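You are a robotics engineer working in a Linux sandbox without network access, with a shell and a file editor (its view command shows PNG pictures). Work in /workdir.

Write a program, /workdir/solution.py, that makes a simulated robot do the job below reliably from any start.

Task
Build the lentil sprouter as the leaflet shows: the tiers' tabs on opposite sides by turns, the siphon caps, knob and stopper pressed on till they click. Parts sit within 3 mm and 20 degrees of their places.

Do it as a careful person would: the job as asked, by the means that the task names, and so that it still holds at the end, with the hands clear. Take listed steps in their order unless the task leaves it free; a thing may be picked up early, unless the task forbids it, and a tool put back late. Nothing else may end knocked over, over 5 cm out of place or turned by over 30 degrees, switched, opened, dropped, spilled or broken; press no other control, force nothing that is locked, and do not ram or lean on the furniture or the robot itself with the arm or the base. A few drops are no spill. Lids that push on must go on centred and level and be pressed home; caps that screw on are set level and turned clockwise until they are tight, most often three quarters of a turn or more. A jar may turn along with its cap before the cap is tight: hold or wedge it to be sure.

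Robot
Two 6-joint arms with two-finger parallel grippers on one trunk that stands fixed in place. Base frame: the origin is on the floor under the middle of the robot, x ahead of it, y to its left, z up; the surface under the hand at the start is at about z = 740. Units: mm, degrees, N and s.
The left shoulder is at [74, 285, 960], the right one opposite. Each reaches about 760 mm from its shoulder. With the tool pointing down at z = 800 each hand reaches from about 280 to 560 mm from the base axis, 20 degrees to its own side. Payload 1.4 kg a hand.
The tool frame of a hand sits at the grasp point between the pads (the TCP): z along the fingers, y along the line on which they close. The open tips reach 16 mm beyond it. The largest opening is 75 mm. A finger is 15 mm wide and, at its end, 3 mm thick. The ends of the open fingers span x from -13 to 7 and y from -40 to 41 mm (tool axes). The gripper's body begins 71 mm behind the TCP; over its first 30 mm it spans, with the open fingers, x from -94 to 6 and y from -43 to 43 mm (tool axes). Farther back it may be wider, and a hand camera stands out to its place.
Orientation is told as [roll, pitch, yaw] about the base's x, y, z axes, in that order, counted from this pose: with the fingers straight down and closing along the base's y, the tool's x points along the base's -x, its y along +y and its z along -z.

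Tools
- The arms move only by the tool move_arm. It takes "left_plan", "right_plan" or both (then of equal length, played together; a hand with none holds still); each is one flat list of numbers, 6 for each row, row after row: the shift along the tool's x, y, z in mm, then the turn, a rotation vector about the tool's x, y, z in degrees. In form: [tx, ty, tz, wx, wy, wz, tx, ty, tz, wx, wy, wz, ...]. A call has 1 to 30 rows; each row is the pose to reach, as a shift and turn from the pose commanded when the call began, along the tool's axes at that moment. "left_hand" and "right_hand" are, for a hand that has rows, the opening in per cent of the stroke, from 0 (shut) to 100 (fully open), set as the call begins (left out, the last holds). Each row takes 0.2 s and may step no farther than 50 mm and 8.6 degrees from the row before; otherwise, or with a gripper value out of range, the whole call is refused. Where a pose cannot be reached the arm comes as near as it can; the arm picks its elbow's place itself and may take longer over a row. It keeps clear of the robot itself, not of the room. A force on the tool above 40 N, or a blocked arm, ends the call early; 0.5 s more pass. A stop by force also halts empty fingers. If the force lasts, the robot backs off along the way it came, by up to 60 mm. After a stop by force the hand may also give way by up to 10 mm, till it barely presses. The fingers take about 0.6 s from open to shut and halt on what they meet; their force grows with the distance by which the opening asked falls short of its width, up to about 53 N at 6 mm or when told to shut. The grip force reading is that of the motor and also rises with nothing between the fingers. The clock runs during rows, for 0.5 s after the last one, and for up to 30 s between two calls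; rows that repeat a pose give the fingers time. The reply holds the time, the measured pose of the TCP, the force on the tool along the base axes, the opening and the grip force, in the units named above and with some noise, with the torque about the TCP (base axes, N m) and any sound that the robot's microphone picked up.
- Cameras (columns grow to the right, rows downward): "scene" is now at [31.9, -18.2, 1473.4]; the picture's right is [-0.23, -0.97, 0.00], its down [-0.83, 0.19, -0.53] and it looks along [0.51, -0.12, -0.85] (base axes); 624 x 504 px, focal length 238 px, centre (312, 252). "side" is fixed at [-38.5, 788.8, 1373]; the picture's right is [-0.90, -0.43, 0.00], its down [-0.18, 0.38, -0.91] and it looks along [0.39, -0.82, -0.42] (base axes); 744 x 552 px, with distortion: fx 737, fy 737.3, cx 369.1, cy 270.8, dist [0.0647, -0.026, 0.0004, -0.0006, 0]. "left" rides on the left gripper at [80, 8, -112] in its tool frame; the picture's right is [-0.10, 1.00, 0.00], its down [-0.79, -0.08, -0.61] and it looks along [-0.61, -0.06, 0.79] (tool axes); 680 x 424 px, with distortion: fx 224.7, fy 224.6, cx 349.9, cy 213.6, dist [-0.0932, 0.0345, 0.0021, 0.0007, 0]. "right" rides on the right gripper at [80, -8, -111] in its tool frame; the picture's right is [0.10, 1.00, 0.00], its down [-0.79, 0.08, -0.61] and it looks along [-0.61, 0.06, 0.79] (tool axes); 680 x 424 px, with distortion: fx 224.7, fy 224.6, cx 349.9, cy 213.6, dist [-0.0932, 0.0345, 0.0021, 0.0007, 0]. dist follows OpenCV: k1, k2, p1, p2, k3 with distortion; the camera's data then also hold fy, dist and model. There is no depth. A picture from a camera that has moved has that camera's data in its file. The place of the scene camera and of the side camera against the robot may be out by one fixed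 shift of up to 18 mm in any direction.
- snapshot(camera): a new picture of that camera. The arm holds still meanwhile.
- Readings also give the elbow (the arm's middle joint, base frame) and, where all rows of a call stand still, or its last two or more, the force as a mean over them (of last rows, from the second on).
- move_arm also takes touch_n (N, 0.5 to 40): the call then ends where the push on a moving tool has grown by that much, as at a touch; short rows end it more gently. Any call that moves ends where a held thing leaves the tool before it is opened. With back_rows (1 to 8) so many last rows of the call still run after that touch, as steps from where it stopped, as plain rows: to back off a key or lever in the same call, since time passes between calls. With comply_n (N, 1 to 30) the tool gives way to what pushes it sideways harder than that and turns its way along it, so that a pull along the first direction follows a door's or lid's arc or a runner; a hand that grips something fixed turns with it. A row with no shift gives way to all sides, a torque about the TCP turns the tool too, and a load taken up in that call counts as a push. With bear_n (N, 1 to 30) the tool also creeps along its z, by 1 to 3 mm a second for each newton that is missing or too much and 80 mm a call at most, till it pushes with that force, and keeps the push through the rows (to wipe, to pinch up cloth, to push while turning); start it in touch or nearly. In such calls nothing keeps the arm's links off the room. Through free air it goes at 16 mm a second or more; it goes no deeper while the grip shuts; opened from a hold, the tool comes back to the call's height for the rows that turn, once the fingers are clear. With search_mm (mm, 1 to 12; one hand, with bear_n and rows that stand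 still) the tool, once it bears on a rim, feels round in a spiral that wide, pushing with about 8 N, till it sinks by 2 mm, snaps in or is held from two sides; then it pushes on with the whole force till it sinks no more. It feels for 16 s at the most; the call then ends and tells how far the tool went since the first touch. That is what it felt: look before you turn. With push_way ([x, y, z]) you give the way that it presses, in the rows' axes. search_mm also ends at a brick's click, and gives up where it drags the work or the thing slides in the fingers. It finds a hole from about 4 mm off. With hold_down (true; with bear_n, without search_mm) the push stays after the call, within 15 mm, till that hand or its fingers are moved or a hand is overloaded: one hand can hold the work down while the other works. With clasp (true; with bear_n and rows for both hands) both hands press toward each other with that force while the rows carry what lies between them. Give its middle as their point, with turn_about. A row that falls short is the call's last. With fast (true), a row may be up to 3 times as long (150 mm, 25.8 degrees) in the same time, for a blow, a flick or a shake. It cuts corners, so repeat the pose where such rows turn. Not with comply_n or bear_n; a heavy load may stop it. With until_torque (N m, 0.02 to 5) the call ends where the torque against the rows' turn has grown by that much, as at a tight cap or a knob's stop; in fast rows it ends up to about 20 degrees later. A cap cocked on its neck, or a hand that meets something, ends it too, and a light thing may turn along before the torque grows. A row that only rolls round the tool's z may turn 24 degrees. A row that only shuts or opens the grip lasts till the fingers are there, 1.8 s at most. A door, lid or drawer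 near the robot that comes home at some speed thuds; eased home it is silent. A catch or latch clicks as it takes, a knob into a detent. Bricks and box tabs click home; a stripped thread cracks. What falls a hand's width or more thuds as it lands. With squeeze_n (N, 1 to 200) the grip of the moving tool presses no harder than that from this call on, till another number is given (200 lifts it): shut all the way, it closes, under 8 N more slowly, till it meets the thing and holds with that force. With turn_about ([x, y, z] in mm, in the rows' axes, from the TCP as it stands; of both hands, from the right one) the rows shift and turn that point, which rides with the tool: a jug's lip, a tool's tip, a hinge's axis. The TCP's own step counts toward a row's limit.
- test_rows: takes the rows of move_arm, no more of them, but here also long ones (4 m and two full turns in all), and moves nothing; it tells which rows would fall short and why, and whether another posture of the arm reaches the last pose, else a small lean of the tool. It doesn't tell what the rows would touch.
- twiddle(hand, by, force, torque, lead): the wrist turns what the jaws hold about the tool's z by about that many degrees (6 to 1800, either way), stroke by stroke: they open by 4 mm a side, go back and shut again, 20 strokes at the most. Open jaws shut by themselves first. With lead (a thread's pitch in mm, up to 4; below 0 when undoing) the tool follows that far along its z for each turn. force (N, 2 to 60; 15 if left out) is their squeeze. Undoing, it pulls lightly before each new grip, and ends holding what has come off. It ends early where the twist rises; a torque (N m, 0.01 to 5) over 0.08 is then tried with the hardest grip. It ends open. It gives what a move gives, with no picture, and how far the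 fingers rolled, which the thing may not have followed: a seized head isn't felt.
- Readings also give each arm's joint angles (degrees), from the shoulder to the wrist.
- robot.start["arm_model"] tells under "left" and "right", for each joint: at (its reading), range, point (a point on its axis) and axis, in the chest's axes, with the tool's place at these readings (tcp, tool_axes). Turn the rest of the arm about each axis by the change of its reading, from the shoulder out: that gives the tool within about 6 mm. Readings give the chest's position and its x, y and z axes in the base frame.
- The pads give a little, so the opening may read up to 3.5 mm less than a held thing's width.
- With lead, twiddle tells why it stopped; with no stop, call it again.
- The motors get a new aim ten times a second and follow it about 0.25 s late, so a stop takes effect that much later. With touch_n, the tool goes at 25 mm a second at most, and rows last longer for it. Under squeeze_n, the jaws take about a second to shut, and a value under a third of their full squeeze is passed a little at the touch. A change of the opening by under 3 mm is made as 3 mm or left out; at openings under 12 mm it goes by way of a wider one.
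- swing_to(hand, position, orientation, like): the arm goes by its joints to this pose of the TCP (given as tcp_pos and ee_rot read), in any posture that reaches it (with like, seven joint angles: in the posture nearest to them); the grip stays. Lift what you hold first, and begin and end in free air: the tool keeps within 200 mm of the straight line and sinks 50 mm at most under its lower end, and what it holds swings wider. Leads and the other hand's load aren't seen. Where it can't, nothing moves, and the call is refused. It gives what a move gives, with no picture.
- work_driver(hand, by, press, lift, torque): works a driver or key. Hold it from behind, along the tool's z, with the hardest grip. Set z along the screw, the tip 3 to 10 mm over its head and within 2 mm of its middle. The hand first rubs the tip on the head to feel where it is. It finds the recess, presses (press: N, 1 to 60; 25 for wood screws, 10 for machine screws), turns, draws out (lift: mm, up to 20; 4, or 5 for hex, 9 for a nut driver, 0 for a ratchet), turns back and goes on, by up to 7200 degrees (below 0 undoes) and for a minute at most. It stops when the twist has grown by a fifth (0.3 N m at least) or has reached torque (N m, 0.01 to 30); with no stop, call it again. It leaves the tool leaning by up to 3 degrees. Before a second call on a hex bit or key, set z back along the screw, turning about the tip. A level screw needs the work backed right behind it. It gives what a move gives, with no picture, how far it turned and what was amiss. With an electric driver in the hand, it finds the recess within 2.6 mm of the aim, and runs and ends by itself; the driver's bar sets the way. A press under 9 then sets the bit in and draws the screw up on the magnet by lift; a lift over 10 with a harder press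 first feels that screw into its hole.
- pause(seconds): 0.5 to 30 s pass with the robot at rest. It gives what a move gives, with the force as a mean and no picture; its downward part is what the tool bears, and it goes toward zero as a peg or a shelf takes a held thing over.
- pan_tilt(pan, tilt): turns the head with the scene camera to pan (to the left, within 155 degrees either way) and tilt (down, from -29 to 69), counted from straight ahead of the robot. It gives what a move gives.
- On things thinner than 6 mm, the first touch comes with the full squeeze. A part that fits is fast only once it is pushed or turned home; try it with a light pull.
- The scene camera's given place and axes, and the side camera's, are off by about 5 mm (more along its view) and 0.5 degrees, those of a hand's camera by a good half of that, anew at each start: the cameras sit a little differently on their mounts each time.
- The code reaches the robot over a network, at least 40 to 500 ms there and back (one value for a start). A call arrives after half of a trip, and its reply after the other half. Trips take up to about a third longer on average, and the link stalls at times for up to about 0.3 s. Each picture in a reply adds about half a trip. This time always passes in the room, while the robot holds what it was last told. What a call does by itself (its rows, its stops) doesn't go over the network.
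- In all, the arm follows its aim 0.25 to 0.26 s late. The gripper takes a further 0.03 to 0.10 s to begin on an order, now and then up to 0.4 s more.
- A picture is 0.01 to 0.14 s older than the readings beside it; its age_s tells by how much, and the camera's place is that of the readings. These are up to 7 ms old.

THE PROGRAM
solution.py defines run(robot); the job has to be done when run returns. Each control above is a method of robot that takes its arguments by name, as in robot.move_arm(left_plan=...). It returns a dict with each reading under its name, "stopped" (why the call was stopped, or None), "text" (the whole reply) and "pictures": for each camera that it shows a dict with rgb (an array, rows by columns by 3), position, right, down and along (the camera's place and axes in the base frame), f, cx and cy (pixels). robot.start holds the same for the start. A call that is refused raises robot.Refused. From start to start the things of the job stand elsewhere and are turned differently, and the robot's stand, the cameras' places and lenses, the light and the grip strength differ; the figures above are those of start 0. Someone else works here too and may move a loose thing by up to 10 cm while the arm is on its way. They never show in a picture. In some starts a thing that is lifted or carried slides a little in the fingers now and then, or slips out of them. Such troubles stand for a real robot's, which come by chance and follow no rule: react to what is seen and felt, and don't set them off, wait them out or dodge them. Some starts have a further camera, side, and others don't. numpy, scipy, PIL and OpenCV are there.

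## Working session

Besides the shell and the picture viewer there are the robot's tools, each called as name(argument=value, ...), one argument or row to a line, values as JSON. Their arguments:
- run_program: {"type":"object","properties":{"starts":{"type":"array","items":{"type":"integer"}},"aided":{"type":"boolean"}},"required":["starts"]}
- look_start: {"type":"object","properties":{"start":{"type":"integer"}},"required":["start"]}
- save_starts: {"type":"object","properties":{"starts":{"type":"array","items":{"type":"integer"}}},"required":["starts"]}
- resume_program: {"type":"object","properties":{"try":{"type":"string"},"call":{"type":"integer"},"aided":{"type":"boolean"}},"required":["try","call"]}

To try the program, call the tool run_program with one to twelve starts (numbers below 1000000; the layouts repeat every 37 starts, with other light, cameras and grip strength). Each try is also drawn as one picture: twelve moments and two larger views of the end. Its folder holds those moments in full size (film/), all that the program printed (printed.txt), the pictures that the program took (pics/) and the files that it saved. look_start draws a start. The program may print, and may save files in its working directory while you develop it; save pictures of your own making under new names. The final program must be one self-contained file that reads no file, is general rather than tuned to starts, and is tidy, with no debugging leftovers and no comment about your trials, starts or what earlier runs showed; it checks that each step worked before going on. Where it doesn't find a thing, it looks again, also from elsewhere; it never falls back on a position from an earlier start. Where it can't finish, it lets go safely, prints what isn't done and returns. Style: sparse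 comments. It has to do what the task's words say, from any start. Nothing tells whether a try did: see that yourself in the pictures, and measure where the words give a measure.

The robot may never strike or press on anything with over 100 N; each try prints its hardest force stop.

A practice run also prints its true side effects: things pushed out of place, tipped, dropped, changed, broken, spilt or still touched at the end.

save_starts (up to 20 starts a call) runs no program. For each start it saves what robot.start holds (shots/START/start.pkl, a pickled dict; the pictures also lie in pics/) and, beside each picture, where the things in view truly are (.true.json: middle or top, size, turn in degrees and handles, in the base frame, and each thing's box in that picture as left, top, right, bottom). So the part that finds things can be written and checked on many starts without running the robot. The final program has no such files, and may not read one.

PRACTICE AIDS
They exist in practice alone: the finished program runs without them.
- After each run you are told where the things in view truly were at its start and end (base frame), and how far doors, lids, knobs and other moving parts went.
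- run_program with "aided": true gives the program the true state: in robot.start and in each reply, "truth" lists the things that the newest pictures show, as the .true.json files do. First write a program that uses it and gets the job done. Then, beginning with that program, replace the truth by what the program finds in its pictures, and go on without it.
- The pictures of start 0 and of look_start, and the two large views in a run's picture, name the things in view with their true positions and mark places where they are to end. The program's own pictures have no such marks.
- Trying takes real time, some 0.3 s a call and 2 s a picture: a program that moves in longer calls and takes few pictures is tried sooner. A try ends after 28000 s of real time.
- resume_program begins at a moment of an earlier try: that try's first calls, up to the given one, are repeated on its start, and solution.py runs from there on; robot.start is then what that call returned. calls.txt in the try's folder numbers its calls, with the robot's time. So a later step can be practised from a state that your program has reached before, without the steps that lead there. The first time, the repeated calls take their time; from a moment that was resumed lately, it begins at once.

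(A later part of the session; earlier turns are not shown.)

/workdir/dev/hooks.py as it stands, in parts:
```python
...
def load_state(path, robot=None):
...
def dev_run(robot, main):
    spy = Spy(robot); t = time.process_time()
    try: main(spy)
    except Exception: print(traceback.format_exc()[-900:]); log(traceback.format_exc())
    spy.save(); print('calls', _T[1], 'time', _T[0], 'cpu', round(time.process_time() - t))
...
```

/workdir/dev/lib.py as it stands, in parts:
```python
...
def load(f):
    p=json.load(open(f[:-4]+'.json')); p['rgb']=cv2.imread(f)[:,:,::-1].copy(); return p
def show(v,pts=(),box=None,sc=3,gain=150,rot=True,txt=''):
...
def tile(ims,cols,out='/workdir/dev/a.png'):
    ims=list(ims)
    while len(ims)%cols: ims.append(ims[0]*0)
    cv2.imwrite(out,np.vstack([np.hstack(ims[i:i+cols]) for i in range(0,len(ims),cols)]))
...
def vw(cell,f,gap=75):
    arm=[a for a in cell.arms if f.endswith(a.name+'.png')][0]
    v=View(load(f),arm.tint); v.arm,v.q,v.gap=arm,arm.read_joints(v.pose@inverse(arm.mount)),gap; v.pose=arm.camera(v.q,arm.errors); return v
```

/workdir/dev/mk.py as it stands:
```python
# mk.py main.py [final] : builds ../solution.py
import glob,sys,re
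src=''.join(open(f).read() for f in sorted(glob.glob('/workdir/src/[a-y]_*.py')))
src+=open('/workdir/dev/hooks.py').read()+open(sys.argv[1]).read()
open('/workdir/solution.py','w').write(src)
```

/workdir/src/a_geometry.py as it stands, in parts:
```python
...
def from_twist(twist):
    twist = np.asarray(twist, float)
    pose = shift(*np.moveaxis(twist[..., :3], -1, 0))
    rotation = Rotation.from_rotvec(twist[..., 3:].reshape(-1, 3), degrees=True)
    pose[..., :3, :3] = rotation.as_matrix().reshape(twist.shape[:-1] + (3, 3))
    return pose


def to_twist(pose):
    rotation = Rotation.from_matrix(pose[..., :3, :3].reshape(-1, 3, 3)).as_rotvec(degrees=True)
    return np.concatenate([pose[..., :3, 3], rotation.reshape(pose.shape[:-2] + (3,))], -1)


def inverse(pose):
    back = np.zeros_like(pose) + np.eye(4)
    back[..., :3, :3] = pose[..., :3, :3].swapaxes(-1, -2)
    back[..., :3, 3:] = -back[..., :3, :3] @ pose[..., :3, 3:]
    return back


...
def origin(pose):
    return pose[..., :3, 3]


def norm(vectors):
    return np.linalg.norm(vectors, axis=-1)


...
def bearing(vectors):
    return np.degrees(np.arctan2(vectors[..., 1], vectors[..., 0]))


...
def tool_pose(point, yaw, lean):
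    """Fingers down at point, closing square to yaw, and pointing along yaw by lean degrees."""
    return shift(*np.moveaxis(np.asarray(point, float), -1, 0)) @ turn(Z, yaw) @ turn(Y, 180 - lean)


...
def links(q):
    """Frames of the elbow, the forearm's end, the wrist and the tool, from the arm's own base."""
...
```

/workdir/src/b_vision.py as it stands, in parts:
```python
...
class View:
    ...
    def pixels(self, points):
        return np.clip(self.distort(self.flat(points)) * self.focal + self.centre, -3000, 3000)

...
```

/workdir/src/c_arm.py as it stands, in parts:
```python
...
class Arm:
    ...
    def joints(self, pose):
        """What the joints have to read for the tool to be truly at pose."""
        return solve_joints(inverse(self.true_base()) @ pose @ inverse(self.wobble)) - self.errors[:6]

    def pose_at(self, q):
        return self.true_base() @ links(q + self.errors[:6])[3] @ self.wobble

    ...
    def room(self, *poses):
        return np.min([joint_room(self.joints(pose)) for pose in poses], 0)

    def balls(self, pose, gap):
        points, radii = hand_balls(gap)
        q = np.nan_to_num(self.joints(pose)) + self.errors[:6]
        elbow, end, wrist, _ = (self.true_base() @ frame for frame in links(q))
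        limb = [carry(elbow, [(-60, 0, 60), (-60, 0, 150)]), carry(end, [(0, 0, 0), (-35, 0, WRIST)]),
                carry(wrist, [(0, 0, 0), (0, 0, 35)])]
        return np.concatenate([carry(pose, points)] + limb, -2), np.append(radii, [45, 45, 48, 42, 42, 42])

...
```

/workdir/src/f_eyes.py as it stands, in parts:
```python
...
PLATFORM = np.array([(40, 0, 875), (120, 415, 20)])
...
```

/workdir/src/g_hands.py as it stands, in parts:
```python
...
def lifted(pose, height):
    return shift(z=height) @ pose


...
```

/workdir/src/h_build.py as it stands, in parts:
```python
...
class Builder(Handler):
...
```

```bash
cd /workdir; cp solution.py dev/first_full.py; f=runs/022_start10/out.txt; awk '$1>=101 && $1<=111 || $1>=254 && $1<=261' $f | grep -v sight | cut -c1-260; echo; awk '$1>=299 && $1<=310 || $1>=429' $f | grep -e TRUTH -e poke | cut -c1-110
```

```text
101  168.4   play right 4 {'right_hand': 0.0} -> [ 333.11 -112.8   756.77] err [ 0.09  0.2   0.21 -0.03 -0.11  0.06] F [ 0.4 -0.2  0.5] gap 16.7 None None []
101  168.4 grip siphon cap [-1.22 -0.    5.78 -0.36  0.1  -0.05]
102  170.1   play right 5 {} -> [ 333.57 -112.19  796.29] err [ 0.06  0.62  0.58 -0.2  -0.21  0.2 ] F [ 0.8 -1.5 -1.4] gap 16.7 None None []
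102  170.1 travel right [297.8   -0.27 799.87] [ 66.94  58.52  68.93  71.84 111.35 -38.37] cost 589 room 11 17
103  174.3   play right 15 {} -> [324.3  -53.02 788.97] err [-1.62 -1.07 -0.65  0.16  0.09  0.43] F [-0.1 -0.4  0.5] gap 16.7 None None []
104  178.1   play right 15 {} -> [297.15  -0.4  800.14] err [ 0.07  0.64 -0.37  0.3  -0.19  0.04] F [ 0.6 -1.7  1.6] gap 16.7 None None []
105  178.1   look right 1 wobble [-0.82  0.55  0.74 -0.15 -0.15 -0.06] miss [ 0.11  0.04 -0.34]
106  179.8   play right 3 {} -> [297.71  -1.9  772.87] err [ 3.8   0.28 -3.62  0.03  0.51 -0.28] F [-1.1  1.   4.6] gap 16.7 None None []
107  181.2   play right 10 {'touch_n': 4} -> [297.23  -2.27 773.6 ] err [ 11.2   -0.13 -16.36   0.08   0.99  -0.58] F [-0.3  0.3  0.4] gap 16.7 stopped in row 3 (right hand): the force on the tool changed by as much as was asked; the commanded pose now lies on
107  181.2 set down [-0.51 -2.31 13.79]
108  181.2 TRUTH siphon cap [291.  -6. 753.] yaw 113.0 tilt 17 [740.0, 766.0]
108  181.2 TRUTH siphon cap [ 509. -214.  805.] yaw 53.0 tilt 0 [794.0, 816.0]
108  181.2 TRUTH siphon cap [ 429. -278.  749.] yaw -156.0 tilt 89 [740.0, 758.0]
109  183.2   play right 4 {'right_hand': 42.666666666666664} -> [296.62  -1.48 772.99] err [-1.12  0.32  0.04 -0.4  -0.59  0.21] F [0.2 0.6 0.7] gap 31.7 None None []
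110  185.0   play right 5 {} -> [297.35  -0.97 811.5 ] err [-0.97 -0.79  1.18  0.1  -0.29  0.19] F [-0.2  0.2 -0.8] gap 31.7 None None []
111  185.0 TRUTH siphon cap [289.   0. 751.] yaw 113.0 tilt 0 [740.0, 762.0]
111  185.0 TRUTH siphon cap [ 509. -214.  805.] yaw 53.0 tilt 0 [794.0, 816.0]
111  185.0 TRUTH siphon cap [ 429. -278.  749.] yaw -156.0 tilt 89 [740.0, 758.0]
111  185.0 travel right [322.59  24.91 826.6 ] [52.86 57.57 55.65 74.17 90.56  2.56] cost 82 room 29 17
254  413.4   play right 5 {} -> [294.73   0.75 795.88] err [-1.13  0.47  2.68 -0.1   0.09 -0.01] F [-1.  -0.4 -0.6] gap 16.9 None None []
254  413.4 travel right [294.6  -10.47 803.47] [ 57.13  14.26 147.91 -31.7  102.65  13.44] cost 152 room 4 33
255  419.7   play right 26 {} -> [295.02 -11.77 800.48] err [ 2.93 -1.09  1.95  1.02  3.14 -6.33] F [-0.1  0.9 -1.2] gap 16.9 None None []
257  421.0   play right 2 {} -> [295.42 -11.77 800.37] err [-22.11  -0.59 -18.23   1.1    3.04  -6.26] F [-1.  -0.1 -0.1] gap 16.9 None None []
258  422.1   play right 22 {'touch_n': 4} -> [295.69 -10.23 800.38] err [-33.76   0.79 -26.37   0.8    2.47  -6.02] F [ 0.  -0.7  1.4] gap 16.9 None None []
258  422.1 set down [ 1.45 -1.53 36.84]
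259  422.1 TRUTH siphon cap [ 509. -167.  841.] yaw 154.0 tilt 0 [830.0, 852.0]
259  422.1 TRUTH siphon cap [ 509. -214.  805.] yaw 53.0 tilt 0 [794.0, 816.0]
259  422.1 TRUTH siphon cap [295.  -8. 790.] yaw -138.0 tilt 20 [776.0, 804.0]
260  424.2   play right 4 {'right_hand': 42.666666666666664} -> [296.18  -9.73 800.77] err [-0.77  0.01  0.26 -0.05  0.01  0.13] F [-0.6  0.5  0.5] gap 31.9 None None []
261  425.2   play right 5 {} -> [296.38  -9.63 800.77] err [29.7   2.49 27.08 -0.   -0.    0.  ] F [0.1 0.4 0.2] gap 31.9 None None []

307  503.3 poke [0. 0. 0.] [ 0.66  0.32 -1.54]
308  503.3 TRUTH orange sprouting tier [ 510.65 -191.01  877.  ] yaw -88.0 tilt 0 [856.0, 898.0]
308  503.3 TRUTH sprouter lid [ 512. -190.  906.] yaw -89.0 tilt 1 [892.0, 919.0]
429  648.8 poke [0. 0. 0.] [ 0.38  0.55 -6.08]
430  648.8 TRUTH orange sprouting tier [ 509.83 -190.    877.  ] yaw -89.0 tilt 0 [856.0, 898.0]
430  648.8 TRUTH sprouter lid [ 510. -189.  904.] yaw -87.0 tilt 0 [892.0, 916.0]
435  654.6 TRUTH orange sprouting tier [ 509.83 -190.    877.  ] yaw -89.0 tilt 0 [856.0, 898.0]
435  654.6 TRUTH sprouter lid [ 510. -190.  904.] yaw -87.0 tilt 0 [892.0, 916.0]
453  685.7 poke [0. 0. 0.] [ 1.54  1.41 -0.36]
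454  685.7 TRUTH sprouter lid [ 510. -190.  904.] yaw -87.0 tilt 0 [892.0, 916.0]
454  685.7 TRUTH wooden lid knob [ 512. -190.  931.] yaw -104.0 tilt 0 [917.0, 945.0]
460  693.0 poke [-0.5  0.   0. ] [-0.26  0.61 -1.96]
461  693.0 TRUTH sprouter lid [ 510. -190.  904.] yaw -87.0 tilt 0 [892.0, 916.0]
461  693.0 TRUTH wooden lid knob [ 511. -190.  929.] yaw -104.0 tilt 0 [915.0, 943.0]
467  699.8 poke [ 0.5 -1.5  0. ] [-1.09 -2.53 -0.52]
468  699.8 TRUTH sprouter lid [ 510. -190.  904.] yaw -87.0 tilt 0 [892.0, 916.0]
468  699.8 TRUTH wooden lid knob [ 509. -192.  930.] yaw -104.0 tilt 0 [916.0, 944.0]
474  707.1 poke [ 0.5 -1.   0. ] [ 1.3   0.21 -1.63]
475  707.1 TRUTH sprouter lid [ 510. -190.  904.] yaw -87.0 tilt 0 [892.0, 916.0]
475  707.1 TRUTH wooden lid knob [ 512. -190.  929.] yaw -104.0 tilt 0 [915.0, 943.0]
482  715.7 poke [-1.  -0.5  0. ] [ 0.53  0.49 -1.59]
483  715.7 TRUTH sprouter lid [ 510. -190.  904.] yaw -87.0 tilt 0 [892.0, 916.0]
483  715.7 TRUTH wooden lid knob [ 511. -190.  929.] yaw -104.0 tilt 0 [915.0, 943.0]
489  724.0 poke [-1.  -0.5  0. ] [  0.15  -0.   -12.41]
490  724.0 TRUTH sprouter lid [ 511. -191.  904.] yaw -87.0 tilt 0 [892.0, 916.0]
490  724.0 TRUTH wooden lid knob [ 511. -191.  919.] yaw -104.0 tilt 0 [905.0, 933.0]
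499  734.5 TRUTH sprouter lid [ 511. -191.  904.] yaw -87.0 tilt 0 [892.0, 916.0]
499  734.5 TRUTH wooden lid knob [ 511. -191.  916.] yaw -104.0 tilt 0 [902.0, 930.0]
516  763.7 poke [0. 0. 0.] [ 1.25 -0.68 -0.13]
517  763.7 TRUTH sprouter lid [ 511. -191.  904.] yaw -87.0 tilt 0 [892.0, 916.0]
517  763.7 TRUTH filler stopper [ 510. -223.  924.] yaw -129.0 tilt 0 [912.0, 935.0]
522  769.2 poke [-0.5  0.5  0. ] [-0.67  0.88  0.34]
523  769.2 TRUTH sprouter lid [ 511. -191.  904.] yaw -87.0 tilt 0 [892.0, 916.0]
523  769.2 TRUTH filler stopper [ 509. -224.  924.] yaw -130.0 tilt 0 [913.0, 936.0]
529  776.3 poke [-1.5 -1.   0. ] [-2.62 -0.37  0.34]
530  776.3 TRUTH sprouter lid [ 511. -191.  904.] yaw -87.0 tilt 0 [892.0, 916.0]
530  776.3 TRUTH filler stopper [ 507. -225.  924.] yaw -129.0 tilt 0 [913.0, 936.0]
536  783.4 poke [-0.5 -2.   0. ] [-0.99 -1.91 -0.24]
537  783.4 TRUTH sprouter lid [ 511. -191.  904.] yaw -87.0 tilt 0 [892.0, 916.0]
537  783.4 TRUTH filler stopper [ 509. -225.  923.] yaw -129.0 tilt 1 [912.0, 935.0]
543  790.5 poke [1.5 2.  0. ] [ 0.44  2.44 -0.51]
544  790.5 TRUTH sprouter lid [ 511. -191.  904.] yaw -87.0 tilt 0 [892.0, 916.0]
544  790.5 TRUTH filler stopper [ 510. -223.  924.] yaw -130.0 tilt 1 [912.0, 935.0]
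550  797.6 poke [2. 1. 0.] [2.56 0.34 0.29]
551  797.6 TRUTH sprouter lid [ 511. -191.  904.] yaw -87.0 tilt 0 [892.0, 916.0]
551  797.6 TRUTH filler stopper [ 512. -223.  924.] yaw -130.0 tilt 0 [913.0, 936.0]
557  805.0 poke [0. 0. 0.] [ 0.85 -0.14  0.  ]
558  805.0 TRUTH sprouter lid [ 511. -191.  904.] yaw -87.0 tilt 0 [892.0, 916.0]
558  805.0 TRUTH filler stopper [ 510. -224.  924.] yaw -129.0 tilt 0 [913.0, 936.0]
564  812.9 poke [ 1.5 -3.   0. ] [ 1.99 -3.16 -7.83]
565  812.9 TRUTH sprouter lid [ 510. -191.  904.] yaw -87.0 tilt 0 [892.0, 916.0]
565  812.9 TRUTH filler stopper [ 511. -227.  916.] yaw -129.0 tilt 0 [904.0, 927.0]
578  827.1 TRUTH sprouter lid [ 510. -190.  904.] yaw -87.0 tilt 0 [892.0, 916.0]
578  827.1 TRUTH filler stopper [ 512. -225.  915.] yaw -129.0 tilt 0 [903.0, 926.0]
```

```bash
cd /workdir/dev; cat >> lib.py <<'E'
def state_view(path):
    """The state and the hand picture taken last before it."""
    c=load_state(glob.glob('/workdir/runs/'+path+'*')[0]); arm=c.main; d=os.path.dirname(glob.glob('/workdir/runs/'+path+'*')[0])
    best=min(sorted(glob.glob(d+'/pics/*_%s.json'%arm.name)),key=lambda g:norm(np.array(json.load(open(g))['position'])-origin(arm.read@arm.mount)))
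    v=vw(c,best[:-5]+'.png',arm.gap); v.pose=arm.pose@from_twist(arm.errors[12:])@arm.mount; v.file=best
    return c,arm,v
E
ls ../runs/022_start10/*.pkl | xargs -n1 basename | tr '\n' ' '; python - <<'E'
import pickle
st,calls=pickle.load(open('/workdir/runs/022_start10/calls.pkl','rb'))
for k in (254,256,260): print([l for l in calls[k][2]['text'].split('\n') if not l.startswith(('truth','chest','head'))][:12], calls[k][2].keys() if k==260 else '')
E
cat > a4.py <<'E'
exec(open('lib.py').read())
ims=[]
for s in ('303_over_lid','449_over_knob','512_over_stopper','055_over_cap'):
    c,arm,v=state_view('022_start10/state_'+s[:2]+'?'+s[3:])
    pose=arm.pose@arm.grip; print(v.file)
    ctr=v.pixels(origin(pose))
    ims.append(show(v,[],sc=3,box=(ctr+[0,-15],230,170),gain=110,txt=s))
tile(ims,2)
E
python a4.py
```

```text
calls.pkl state_015_done.pkl state_017_done.pkl state_029_over_green.pkl state_040_done.pkl state_054_over_cap.pkl state_067_done.pkl state_081_over_yellow.pkl state_092_done.pkl state_185_over_cap.pkl state_197_done.pkl state_212_over_orange.pkl state_223_done.pkl state_276_over_cap.pkl state_290_done.pkl state_302_over_lid.pkl state_422_over_lid.pkl state_435_done.pkl state_448_over_knob.pkl state_499_done.pkl state_511_over_stopper.pkl state_578_done.pkl state_579_done.pkl ['time_s: 419.7', 'left_tcp_pos: [145.3, 447.7, 1020.1]', 'left_ee_rot: [0.1, -0.1, 60.0]', 'left_contact_force: [0.6, -0.4, 0.9]', 'left_wrist_torque: [0.0, -0.01, 0.01]', 'left_finger_gap: 75.0', 'left_gripper_force: 0.1', 'left_joint angles: [-59.9, -12.0, 0.0, 106.1, 85.7, 90.1, 0.1]', 'left_elbow: [43.1, 270.1, 1218.2]', 'right_tcp_pos: [284.1, -3.6, 810.3]', 'right_ee_rot: [-4.8, -47.4, 45.8]', 'right_contact_force: [-0.1, 0.9, -1.2]'] 
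['time_s: 421.0', 'left_tcp_pos: [145.3, 447.7, 1020.1]', 'left_ee_rot: [0.1, -0.1, 60.0]', 'left_contact_force: [-0.6, 0.6, -0.1]', 'left_wrist_torque: [0.01, 0.02, 0.0]', 'left_finger_gap: 75.0', 'left_gripper_force: 0.0', 'left_joint angles: [-59.9, -12.0, 0.0, 106.1, 85.7, 90.1, 0.1]', 'left_elbow: [43.1, 270.1, 1218.2]', 'right_tcp_pos: [284.5, -3.6, 810.2]', 'right_ee_rot: [-4.8, -47.5, 45.7]', 'right_contact_force: [-1.0, -0.1, -0.1]'] 
['time_s: 425.2', 'left_tcp_pos: [145.3, 447.7, 1020.1]', 'left_ee_rot: [0.1, -0.1, 60.0]', 'left_contact_force: [-0.6, -0.7, 1.2]', 'left_wrist_torque: [0.0, -0.01, -0.03]', 'left_finger_gap: 75.0', 'left_gripper_force: 0.0', 'left_joint angles: [-59.9, -12.0, 0.0, 106.1, 85.7, 90.1, 0.1]', 'left_elbow: [43.1, 270.1, 1218.2]', 'right_tcp_pos: [285.4, -1.5, 810.7]', 'right_ee_rot: [-4.1, -48.1, 45.2]', 'right_contact_force: [0.1, 0.4, 0.2]'] dict_keys(['stopped', 'text', 'time_s', 'left_tcp_pos', 'left_ee_rot', 'left_contact_force', 'left_wrist_torque', 'left_finger_gap', 'left_gripper_force', 'left_joint angles', 'left_elbow', 'right_tcp_pos', 'right_ee_rot', 'right_contact_force', 'right_wrist_torque', 'right_finger_gap', 'right_gripper_force', 'right_joint angles', 'right_elbow', 'right hand out of reach, approached as far as the arm can', "right joints allow a turn about the tool's z of", 'chest position', 'chest axes', 'head pan, tilt', 'truth', 'pictures'])
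/workdir/runs/022_start10/pics/343_right.json
/workdir/runs/022_start10/pics/495_right.json
/workdir/runs/022_start10/pics/560_right.json
/workdir/runs/022_start10/pics/068_right.json
```

View /workdir/dev/a.png

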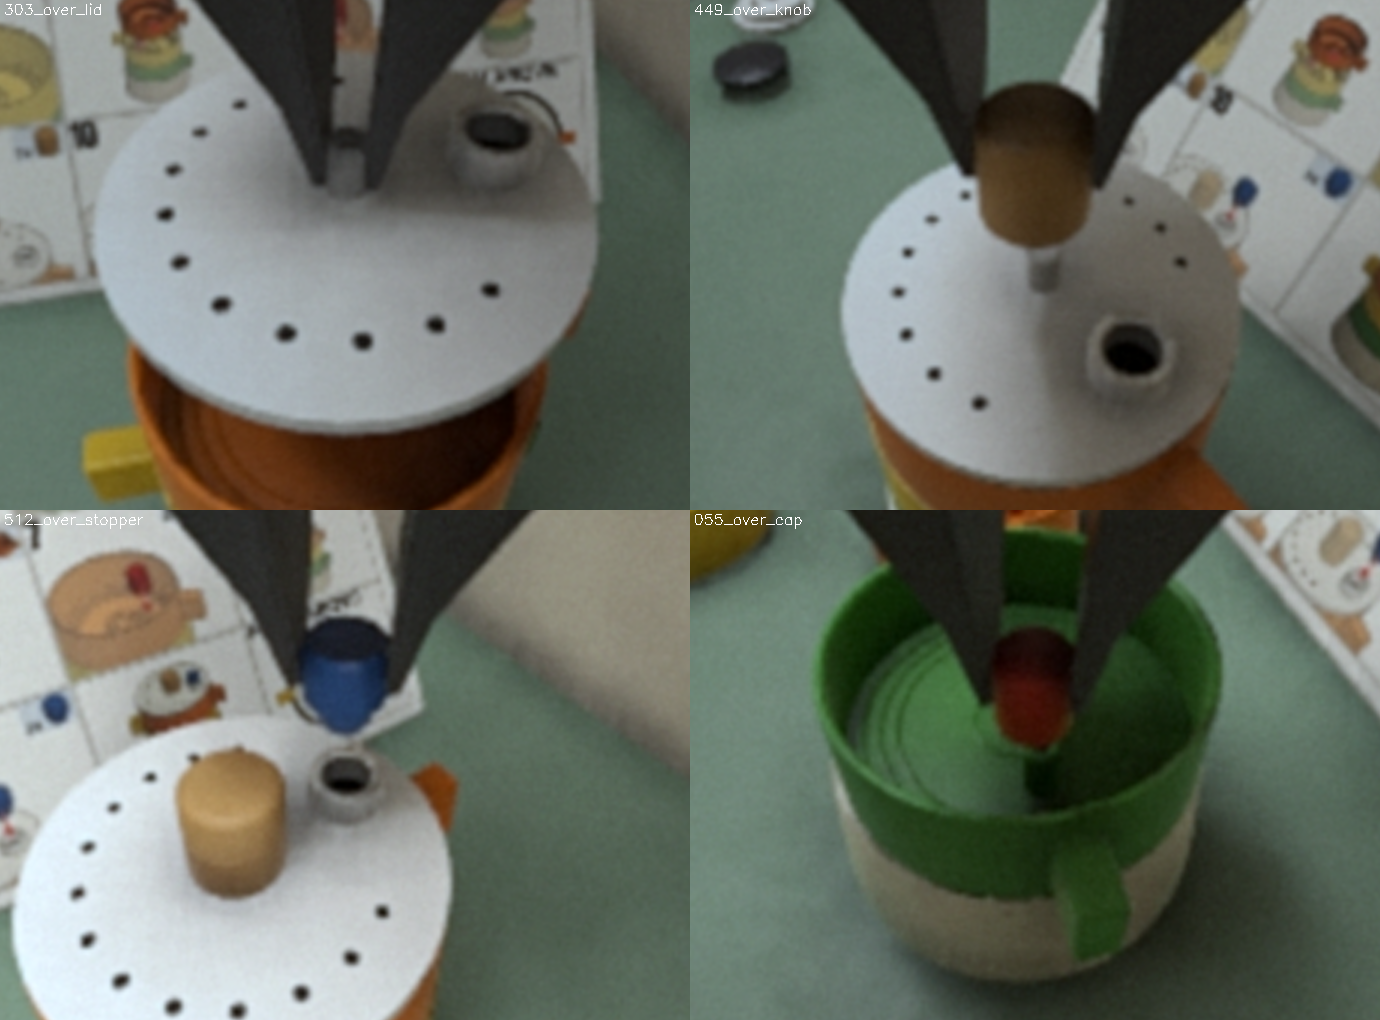

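```bash
cd /workdir/dev; f=../runs/022_start10/out.txt; awk '$1>=94 && $1<=101' $f | grep -e 'sight siphon' -e MOVED -e play | cut -c1-130;  awk '$1>=262 && $1<=263' $f | grep play | cut -c1-170; cat >> lib.py <<'E'
def pic_at(run,call):
    """The picture file of a snapshot call (1-based, as in the log)."""
    d=glob.glob('/workdir/runs/%s*'%run)[0]; st,calls=pickle.load(open(d+'/calls.pkl','rb'))
    first=int(open(d+'/out.txt').readline().split()[0]); n,kw,r=calls[call-1-(first if first>3 else 0)]; cam=kw['camera']; p=np.array(r['pictures'][cam]['position'])
    fs=[g for g in sorted(glob.glob(d+'/pics/*_%s.json'%cam)) if norm(np.array(json.load(open(g))['position'])-p)<0.06 and int(os.path.basename(g)[:3])>=call]
    return fs[0][:-5]+'.png'
def crops(run,calls,box=(330,215,200,150),sc=3,cols=2):
    ims=[]
    for k in calls:
        f=pic_at(run,k); im=cv2.getRectSubPix(cv2.imread(f),box[2:],box[:2])[::-1,::-1]; im=cv2.resize(im,None,fx=sc,fy=sc,interpolation=cv2.INTER_CUBIC)
        cv2.putText(im,'%d %s'%(k,os.path.basename(f)),(3,14),0,.5,(255,255,255)); ims.append(im)
    tile(ims,cols)
E
python -c "
exec(open('lib.py').read())
crops('022',[96,98,100,105])"
```

```text
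 94  157.7     sight siphon cap   d 203 shown 1.00 q 1.00 [ 1.35  0.78 -1.48]
 94  157.7     sight siphon cap   d 295 shown 1.00 q 0.98 [ 2.28 -0.93 -0.87]
 95  161.9   play right 5 {'right_hand': 42.666666666666664} -> [ 332.43 -111.92  798.37] err [-1.02  1.04  0.59  0.11 -0.4   0.25
 96  161.9     sight siphon cap   d 162 shown 0.77 q 0.78 [ 3.78 -0.16 -2.88]
 96  161.9     sight siphon cap   d 287 shown 1.00 q 1.00 [ 2.99 -2.89 -0.54]
 97  163.9   play right 4 {'touch_n': 5.0} -> [ 331.3  -113.23  778.31] err [-1.13 -0.24 -0.77  0.12 -0.21  0.14] F [-0.4 -0.3  0.
 98  163.9     sight siphon cap   d 155 shown 0.52 q 0.56 [-4.5   1.23 -4.  ]
 98  163.9     sight siphon cap   d 283 shown 1.00 q 0.98 [ 2.8  -3.08 -0.34]
 99  166.2   play right 4 {'touch_n': 5.0} -> [ 328.58 -113.32  757.22] err [ 0.62 -1.    0.38 -0.    0.13 -0.1 ] F [ 0.2 -0.5  0.
100  166.2     sight siphon cap   d 285 shown 1.00 q 0.94 [ 3.31 -3.74  0.22]
101  168.4   play right 4 {'right_hand': 0.0} -> [ 333.11 -112.8   756.77] err [ 0.09  0.2   0.21 -0.03 -0.11  0.06] F [ 0.4 -0.2 
263  429.0   play right 13 {} -> [340.92  41.86 826.85] err [-0.2   0.29  0.64 -0.32 -0.36  0.43] F [-1.8 -2.8  0.9] gap 31.9 None None []
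```

View /workdir/dev/a.png

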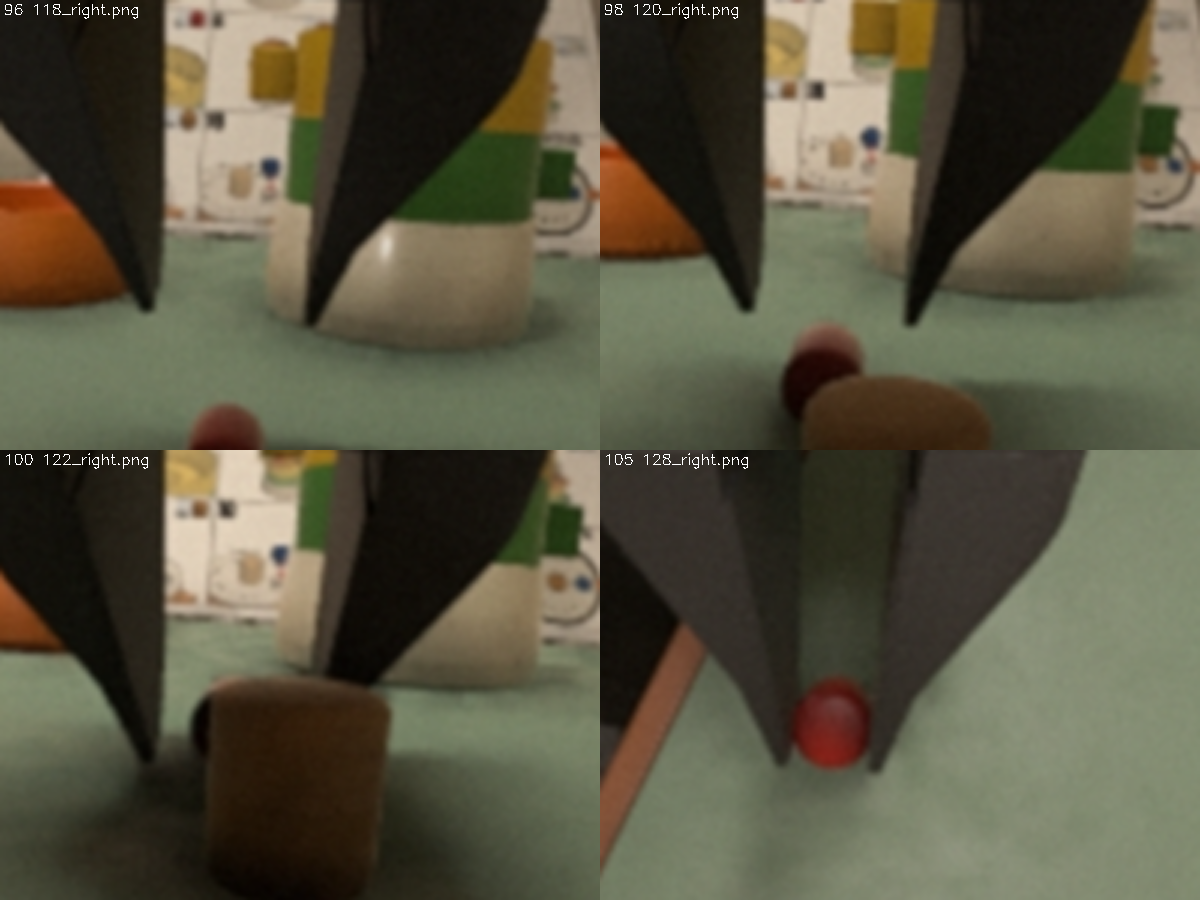

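```bash
cd /workdir/dev; cat > x10.py <<'E'
def main(robot):
    c = Builder(robot); rng = np.random.default_rng(0); out = []
    for arm in c.arms:
        n = 0
        while n < 110:
            p = np.array([rng.uniform(200, 380), rng.uniform(-100, 480) * arm.side, rng.uniform(755, 900)])
            yaw = bearing(p - origin(arm.base)) + rng.uniform(-100, 100); lean = rng.uniform(-30, 50)
            pose = tool_pose(p, yaw, lean)
            if arm.room(pose) < 0: continue
            pts, rad = arm.balls(pose, 30)
            d = (norm(np.maximum(np.abs(pts - PLATFORM[0]) - PLATFORM[1], 0)) - rad).min()
            if not -15 < d < 70: continue
            n += 1
            q = np.linspace(arm.q, arm.joints(lifted(pose, 0)), 4)[-1:]
            rows = to_twist(inverse(arm.read) @ arm.base @ links(q)[3])
            try:
                r = robot.test_rows(**{arm.name + '_plan': rows.round(3).ravel().tolist()})
                t = r['text']
            except robot.Refused as e: t = 'REFUSED ' + str(e)
            out.append((arm.name, q[0], d, t))
    pickle.dump(out, open('probe.pkl', 'wb'))
def run(robot): dev_run(robot, main)
E
python mk.py x10.py
```

```text
(no output)
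```

run_program(
  starts=[10],
)

```text
start 10: the program ran to its end; ended at 53 s after 220 calls; force stops 0; side effects: none; picture: runs/023_start10/film.png
truly, at the start (base frame, mm): sprouter catch bowl middle [508.0, -189.0, 765.0], turned -89.0 degrees; green sprouting tier middle [540.0, -360.0, 761.0], turned -9.0 degrees; yellow sprouting tier middle [373.0, 36.0, 761.0], turned 41.0 degrees; orange sprouting tier middle [535.0, -17.0, 761.0], turned 11.0 degrees; sprouter lid middle [328.0, -393.0, 752.0], turned -152.0 degrees; siphon cap middle [348.0, -115.0, 749.0], turned -3.0 degrees; siphon cap middle [360.0, -194.0, 751.0], turned -66.0 degrees; siphon cap middle [429.0, -278.0, 749.0], turned -156.0 degrees; wooden lid knob middle [292.0, -126.0, 754.0], turned 167.0 degrees; filler stopper middle [282.0, -216.0, 752.0], turned -148.0 degrees; vent cap middle [307.0, 188.0, 748.0], turned -89.0 degrees; stuffer crosshead middle [401.0, 250.0, 751.0], turned -85.0 degrees; hand wheel middle [497.0, 186.0, 752.0], turned -89.0 degrees; wing nut middle [310.0, 328.0, 750.0], turned -59.0 degrees; stuffer piston middle [541.0, 282.0, 822.0], turned -149.0 degrees
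truly, at the end (base frame, mm): sprouter catch bowl middle [508.0, -189.0, 765.0], turned -89.0 degrees; green sprouting tier middle [540.0, -360.0, 761.0], turned -9.0 degrees; yellow sprouting tier middle [373.0, 36.0, 761.0], turned 41.0 degrees; orange sprouting tier middle [535.0, -17.0, 761.0], turned 11.0 degrees; sprouter lid middle [328.0, -393.0, 752.0], turned -152.0 degrees; siphon cap middle [348.0, -115.0, 749.0], turned -3.0 degrees; siphon cap middle [360.0, -194.0, 751.0], turned -66.0 degrees; siphon cap middle [429.0, -278.0, 749.0], turned -156.0 degrees; wooden lid knob middle [292.0, -126.0, 754.0], turned 167.0 degrees; filler stopper middle [282.0, -216.0, 752.0], turned -148.0 degrees; vent cap middle [307.0, 188.0, 748.0], turned -89.0 degrees; stuffer crosshead middle [401.0, 250.0, 751.0], turned -85.0 degrees; hand wheel middle [497.0, 186.0, 752.0], turned -89.0 degrees; wing nut middle [310.0, 328.0, 750.0], turned -59.0 degrees; stuffer piston middle [541.0, 282.0, 822.0], turned -149.0 degrees
calls 220 time 0.0 cpu 1
```

```bash
cd /workdir; python - <<'E'
import pickle,collections,re,numpy as np
o=pickle.load(open('runs/023_start10/probe.pkl','rb'))
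print(o[0][3]); 
c=collections.Counter(re.sub(r'[-\d.]+','#',t) for *_,t in o)
for k,v in c.most_common(12): print(v,k[:400])
E
```

```text
right hand would fall short: row 1 (row 1: the arm would meet the other arm; short by 151.0 mm and 29.0 degrees; no clear posture reaches the last pose from here)
151 every row is in reach
21 right hand would fall short: row # (row #: the arm would meet the other arm; short by # mm and # degrees; no clear posture reaches the last pose from here)
20 right hand would fall short: row # (row #: the arm would meet the other arm; short by # mm and # degrees; no clear posture reaches the last pose from here; it does with the tool turned by [#, #, #] degrees about the base axes)
8 right hand would fall short: row # (row #: the arm would meet the robot's body; short by # mm and # degrees; no clear posture reaches the last pose from here; it does with the tool turned by [#, #, #] degrees about the base axes)
7 left hand would fall short: row # (row #: the arm would meet the robot's body; short by # mm and # degrees; no clear posture reaches the last pose from here; it does with the tool turned by [#, #, #] degrees about the base axes)
5 right hand would fall short: row # (row #: the arm would meet the robot's body; short by # mm and # degrees; another posture of the arm reaches the last pose)
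2 right hand would fall short: row # (row #: the arm would meet the other arm; short by # mm and # degrees; another posture of the arm reaches the last pose)
2 left hand would fall short: row # (row #: the arm would meet the robot's body; short by # mm and # degrees; no clear posture reaches the last pose from here)
2 left hand would fall short: row # (row #: the arm would meet the robot's body; short by # mm and # degrees; another posture of the arm reaches the last pose)
1 right hand would fall short: row # (row #: the arm would meet the robot's body; short by # mm and # degrees; no clear posture reaches the last pose from here)
1 left hand would fall short: row # (row #: joint # at its end (# is at the shoulder); short by # mm and # degrees; another posture of the arm reaches the last pose)
```

```bash
cd /workdir/dev; cat > a5.py <<'E'
exec(open('lib.py').read())
c=load_state('/workdir/runs/022_start10/state_015_done.pkl')
o=pickle.load(open('../runs/023_start10/probe.pkl','rb'))
A={a.name:a for a in c.arms}
for a in c.arms: a.errors[:]=0; a.wobble=np.eye(4)
rows=[]
for n,q,d,t in o:
    if 'other arm' in t: continue
    a=A[n]; pose=a.pose_at(q); pts,rad=a.balls(pose,75); dd=norm(np.maximum(np.abs(pts-PLATFORM[0])-PLATFORM[1],0))-rad; k=np.argmin(dd)
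    rows.append((dd[k],'body' in t,'no clear' in t,n,k,len(dd),pts[k],q))
rows.sort(key=lambda r:r[0])
for r in rows:
    if r[1] or r[0]<12: print('%.0f'%r[0],'BODY' if r[1] else 'ok  ','stuck' if r[2] else '     ',r[3][0],r[4]-r[5],r[6].round(),r[7].round())
print(sum(r[0]>12 for r in rows))
E
python a5.py
```

```text
-15 ok         l -8 [ 92.  75. 900.] [-56.  -3. 144.  34.  66. -77.]
-14 ok         l -7 [118.  81. 901.] [ -56.   -3.  139.   55.   54. -108.]
-11 BODY stuck r -9 [161. -99. 846.] [ 58.  10. 153. -31. 103.  11.]
-11 BODY stuck r -10 [ 168. -211.  851.] [ 18.  -8. 163.  24. 129.  87.]
-9 ok         r -8 [ 171. -125.  868.] [ 35.   9. 142.  16. 112.  58.]
-8 BODY stuck r -8 [  71. -228.  907.] [ 31. -51. 162.  47. 123.  53.]
-8 ok         l -8 [140. 118. 907.] [-45. -16. 147.  52.  51. -95.]
-7 BODY stuck l -2 [195. 165. 883.] [-45.  27. 150.  21.  68.  48.]
-7 ok         r -8 [ 134. -158.  908.] [ 61. -11. 147.   5.  98.  10.]
-5 BODY stuck l -8 [174. 310. 850.] [  6. -17. 168. -18.  97.   7.]
-5 BODY stuck r -26 [ 175. -260.  883.] [ -16.   13.  158.   29.   47. -117.]
-5 BODY stuck l -7 [173.  60. 848.] [-46.  20. 131.  19.  65. -70.]
-4 BODY stuck r -46 [ 158. -391.  882.] [-29. -23. 159.  27.  94.  13.]
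-4 BODY stuck l -33 [154. 405. 875.] [ 17.   5. 152.  29.  43. -98.]
-4 BODY stuck l -49 [158. 129. 889.] [-38.   9. 141.  34. 122.  99.]
-4 BODY stuck l -50 [138. -67. 893.] [-69.  27. 105.  51.  88.  40.]
-4 BODY stuck l -42 [158.  66. 882.] [-50.   7. 141.   6. 123.  48.]
-4 ok         l -50 [111.  47. 886.] [-74.  18. 118.  64.  68.  46.]
-4 BODY stuck l -41 [155. 323. 878.] [  2. -14. 155.  37.  99.  77.]
-3 ok         r -51 [ 154. -277.  893.] [-15. -40. 160.  40.  74. -37.]
-3 ok         l -70 [ 154. -104.  894.] [-76.  48.  64.  78.  64.  68.]
-3 ok         l -63 [159. -76. 891.] [-65.  31.  99.  37. 107.  51.]
-3 ok         l -70 [ 134. -127.  893.] [-72.  40.  81.  60.  89.  54.]
-3 ok         l -7 [177. 385. 894.] [ 27.  -5. 148.   7.  94.   7.]
-3 BODY       r -8 [ 126. -289.  912.] [ -1. -21. 157.  22.  95.  13.]
-2 ok         r -8 [ 142. -222.  913.] [ 20. -11. 150.  23. 101.  30.]
-2 ok         l -8 [178. 245. 868.] [-36.  10. 146.   9.  95.  18.]
-2 ok         l -8 [119. -93. 913.] [-64.  40.  90.  47.  83. -64.]
-2 ok         l -45 [162. -44. 889.] [-65.  35.  92.  64.  76.  50.]
-2 ok         l -81 [ 161. -102.  886.] [-69.  27. 100.  41.  80. -38.]
-1 ok         l -105 [161.  57. 895.] [-49.  -1. 138.  26. 111.  49.]
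-1 ok         l -41 [163. -87. 871.] [-68.  40.  88.  40.  93.  13.]
-1 ok         r -8 [ 178. -341.  901.] [-35.  -2. 147.  18.  98.  23.]
-1 ok         l -8 [179.  48. 877.] [-54.  30. 113.  21.  83. -22.]
-0 ok         l -181 [160. 302. 895.] [-30. -13. 140.  64.  77.  51.]
1 ok         r -8 [ 138. -211.  916.] [ 44. -24. 153.  12. 101.  13.]
2 ok         l -7 [180.  28. 902.] [-51.  26. 111.  32.  75. -52.]
2 BODY stuck r -31 [ 166. -219.  859.] [ 22.   9. 145.  36.  93. -17.]
2 ok         r -71 [ 165. -273.  890.] [ -8. -34. 156.  42.  80. -30.]
2 ok         l -45 [166. -84. 881.] [-61.  36.  99.  39. 102.  59.]
2 ok         l -111 [162. 278. 899.] [ -3. -24. 145.  57.  81. -77.]
3 ok         l -7 [183.  60. 870.] [-38.  14. 141.  27.  76. -98.]
3 BODY stuck r -31 [ 167. -329.  855.] [ -15.   -5.  153.   37.   60. -100.]
3 BODY       r -9 [ 161. -427.  835.] [-37.   8. 157.  -7.  65. -47.]
5 ok         r -7 [ 152. -309.  920.] [  8. -22. 153.  22.  80. -19.]
5 BODY       r -8 [ 128. -366.  920.] [-41. -27. 154.  17.  93.   4.]
5 ok         l -85 [161. -31. 902.] [-68.  30.  93.  59.  88.  62.]
6 ok         l -41 [170. 416. 897.] [ 34.   2. 138.  41.  86.  70.]
7 ok         l -101 [166. -73. 901.] [-67.  30.  90.  47.  93.  12.]
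7 ok         r -111 [ 168. -320.  898.] [ -6. -23. 145.  55.  80. -74.]
7 ok         l -71 [170. 399. 894.] [ 39.  -5. 138.  46.  89. -42.]
8 ok         l -145 [169.  54. 889.] [-44.  18. 118.  50. 139.  99.]
8 ok         l -85 [171. -10. 898.] [-60.  35.  91.  62. 117. 107.]
9 ok         r -41 [ 173. -410.  893.] [-36.  -1. 140.  37.  92.  35.]
9 BODY stuck l -17 [156. 444. 878.] [ 60.   4. 155.   7. 115.  60.]
9 ok         r -7 [ 189. -345.  895.] [ 14.  -5. 152.  22.  77. -48.]
10 BODY stuck r -8 [ 172. -363.  827.] [-21.  -1. 165. -27.  86.  -4.]
10 BODY       r -8 [ 132. -281.  925.] [-11. -37. 157.  29. 108.  27.]
11 ok         l -8 [191. -32. 887.] [-62.  25. 110.   4.  68. -23.]
11 ok         r -169 [ 172. -407.  895.] [-53.  17. 117.  71.  76.  26.]
11 ok         r -8 [ 150. -314.  926.] [ -7. -33. 155.  19.  94.   5.]
14 BODY       l -2 [216. 203. 902.] [-32.  16. 161. -11.  45. -70.]
26 BODY       r -8 [ 129. -251.  941.] [ 25. -35. 152.  27. 102.  16.]
27 BODY stuck r -24 [ 180. -456.  849.] [-53.  15. 146.  20.  86.  85.]
27 BODY       l -71 [160. 444. 856.] [ 67.  17. 130.  44. 103. -50.]
116
```

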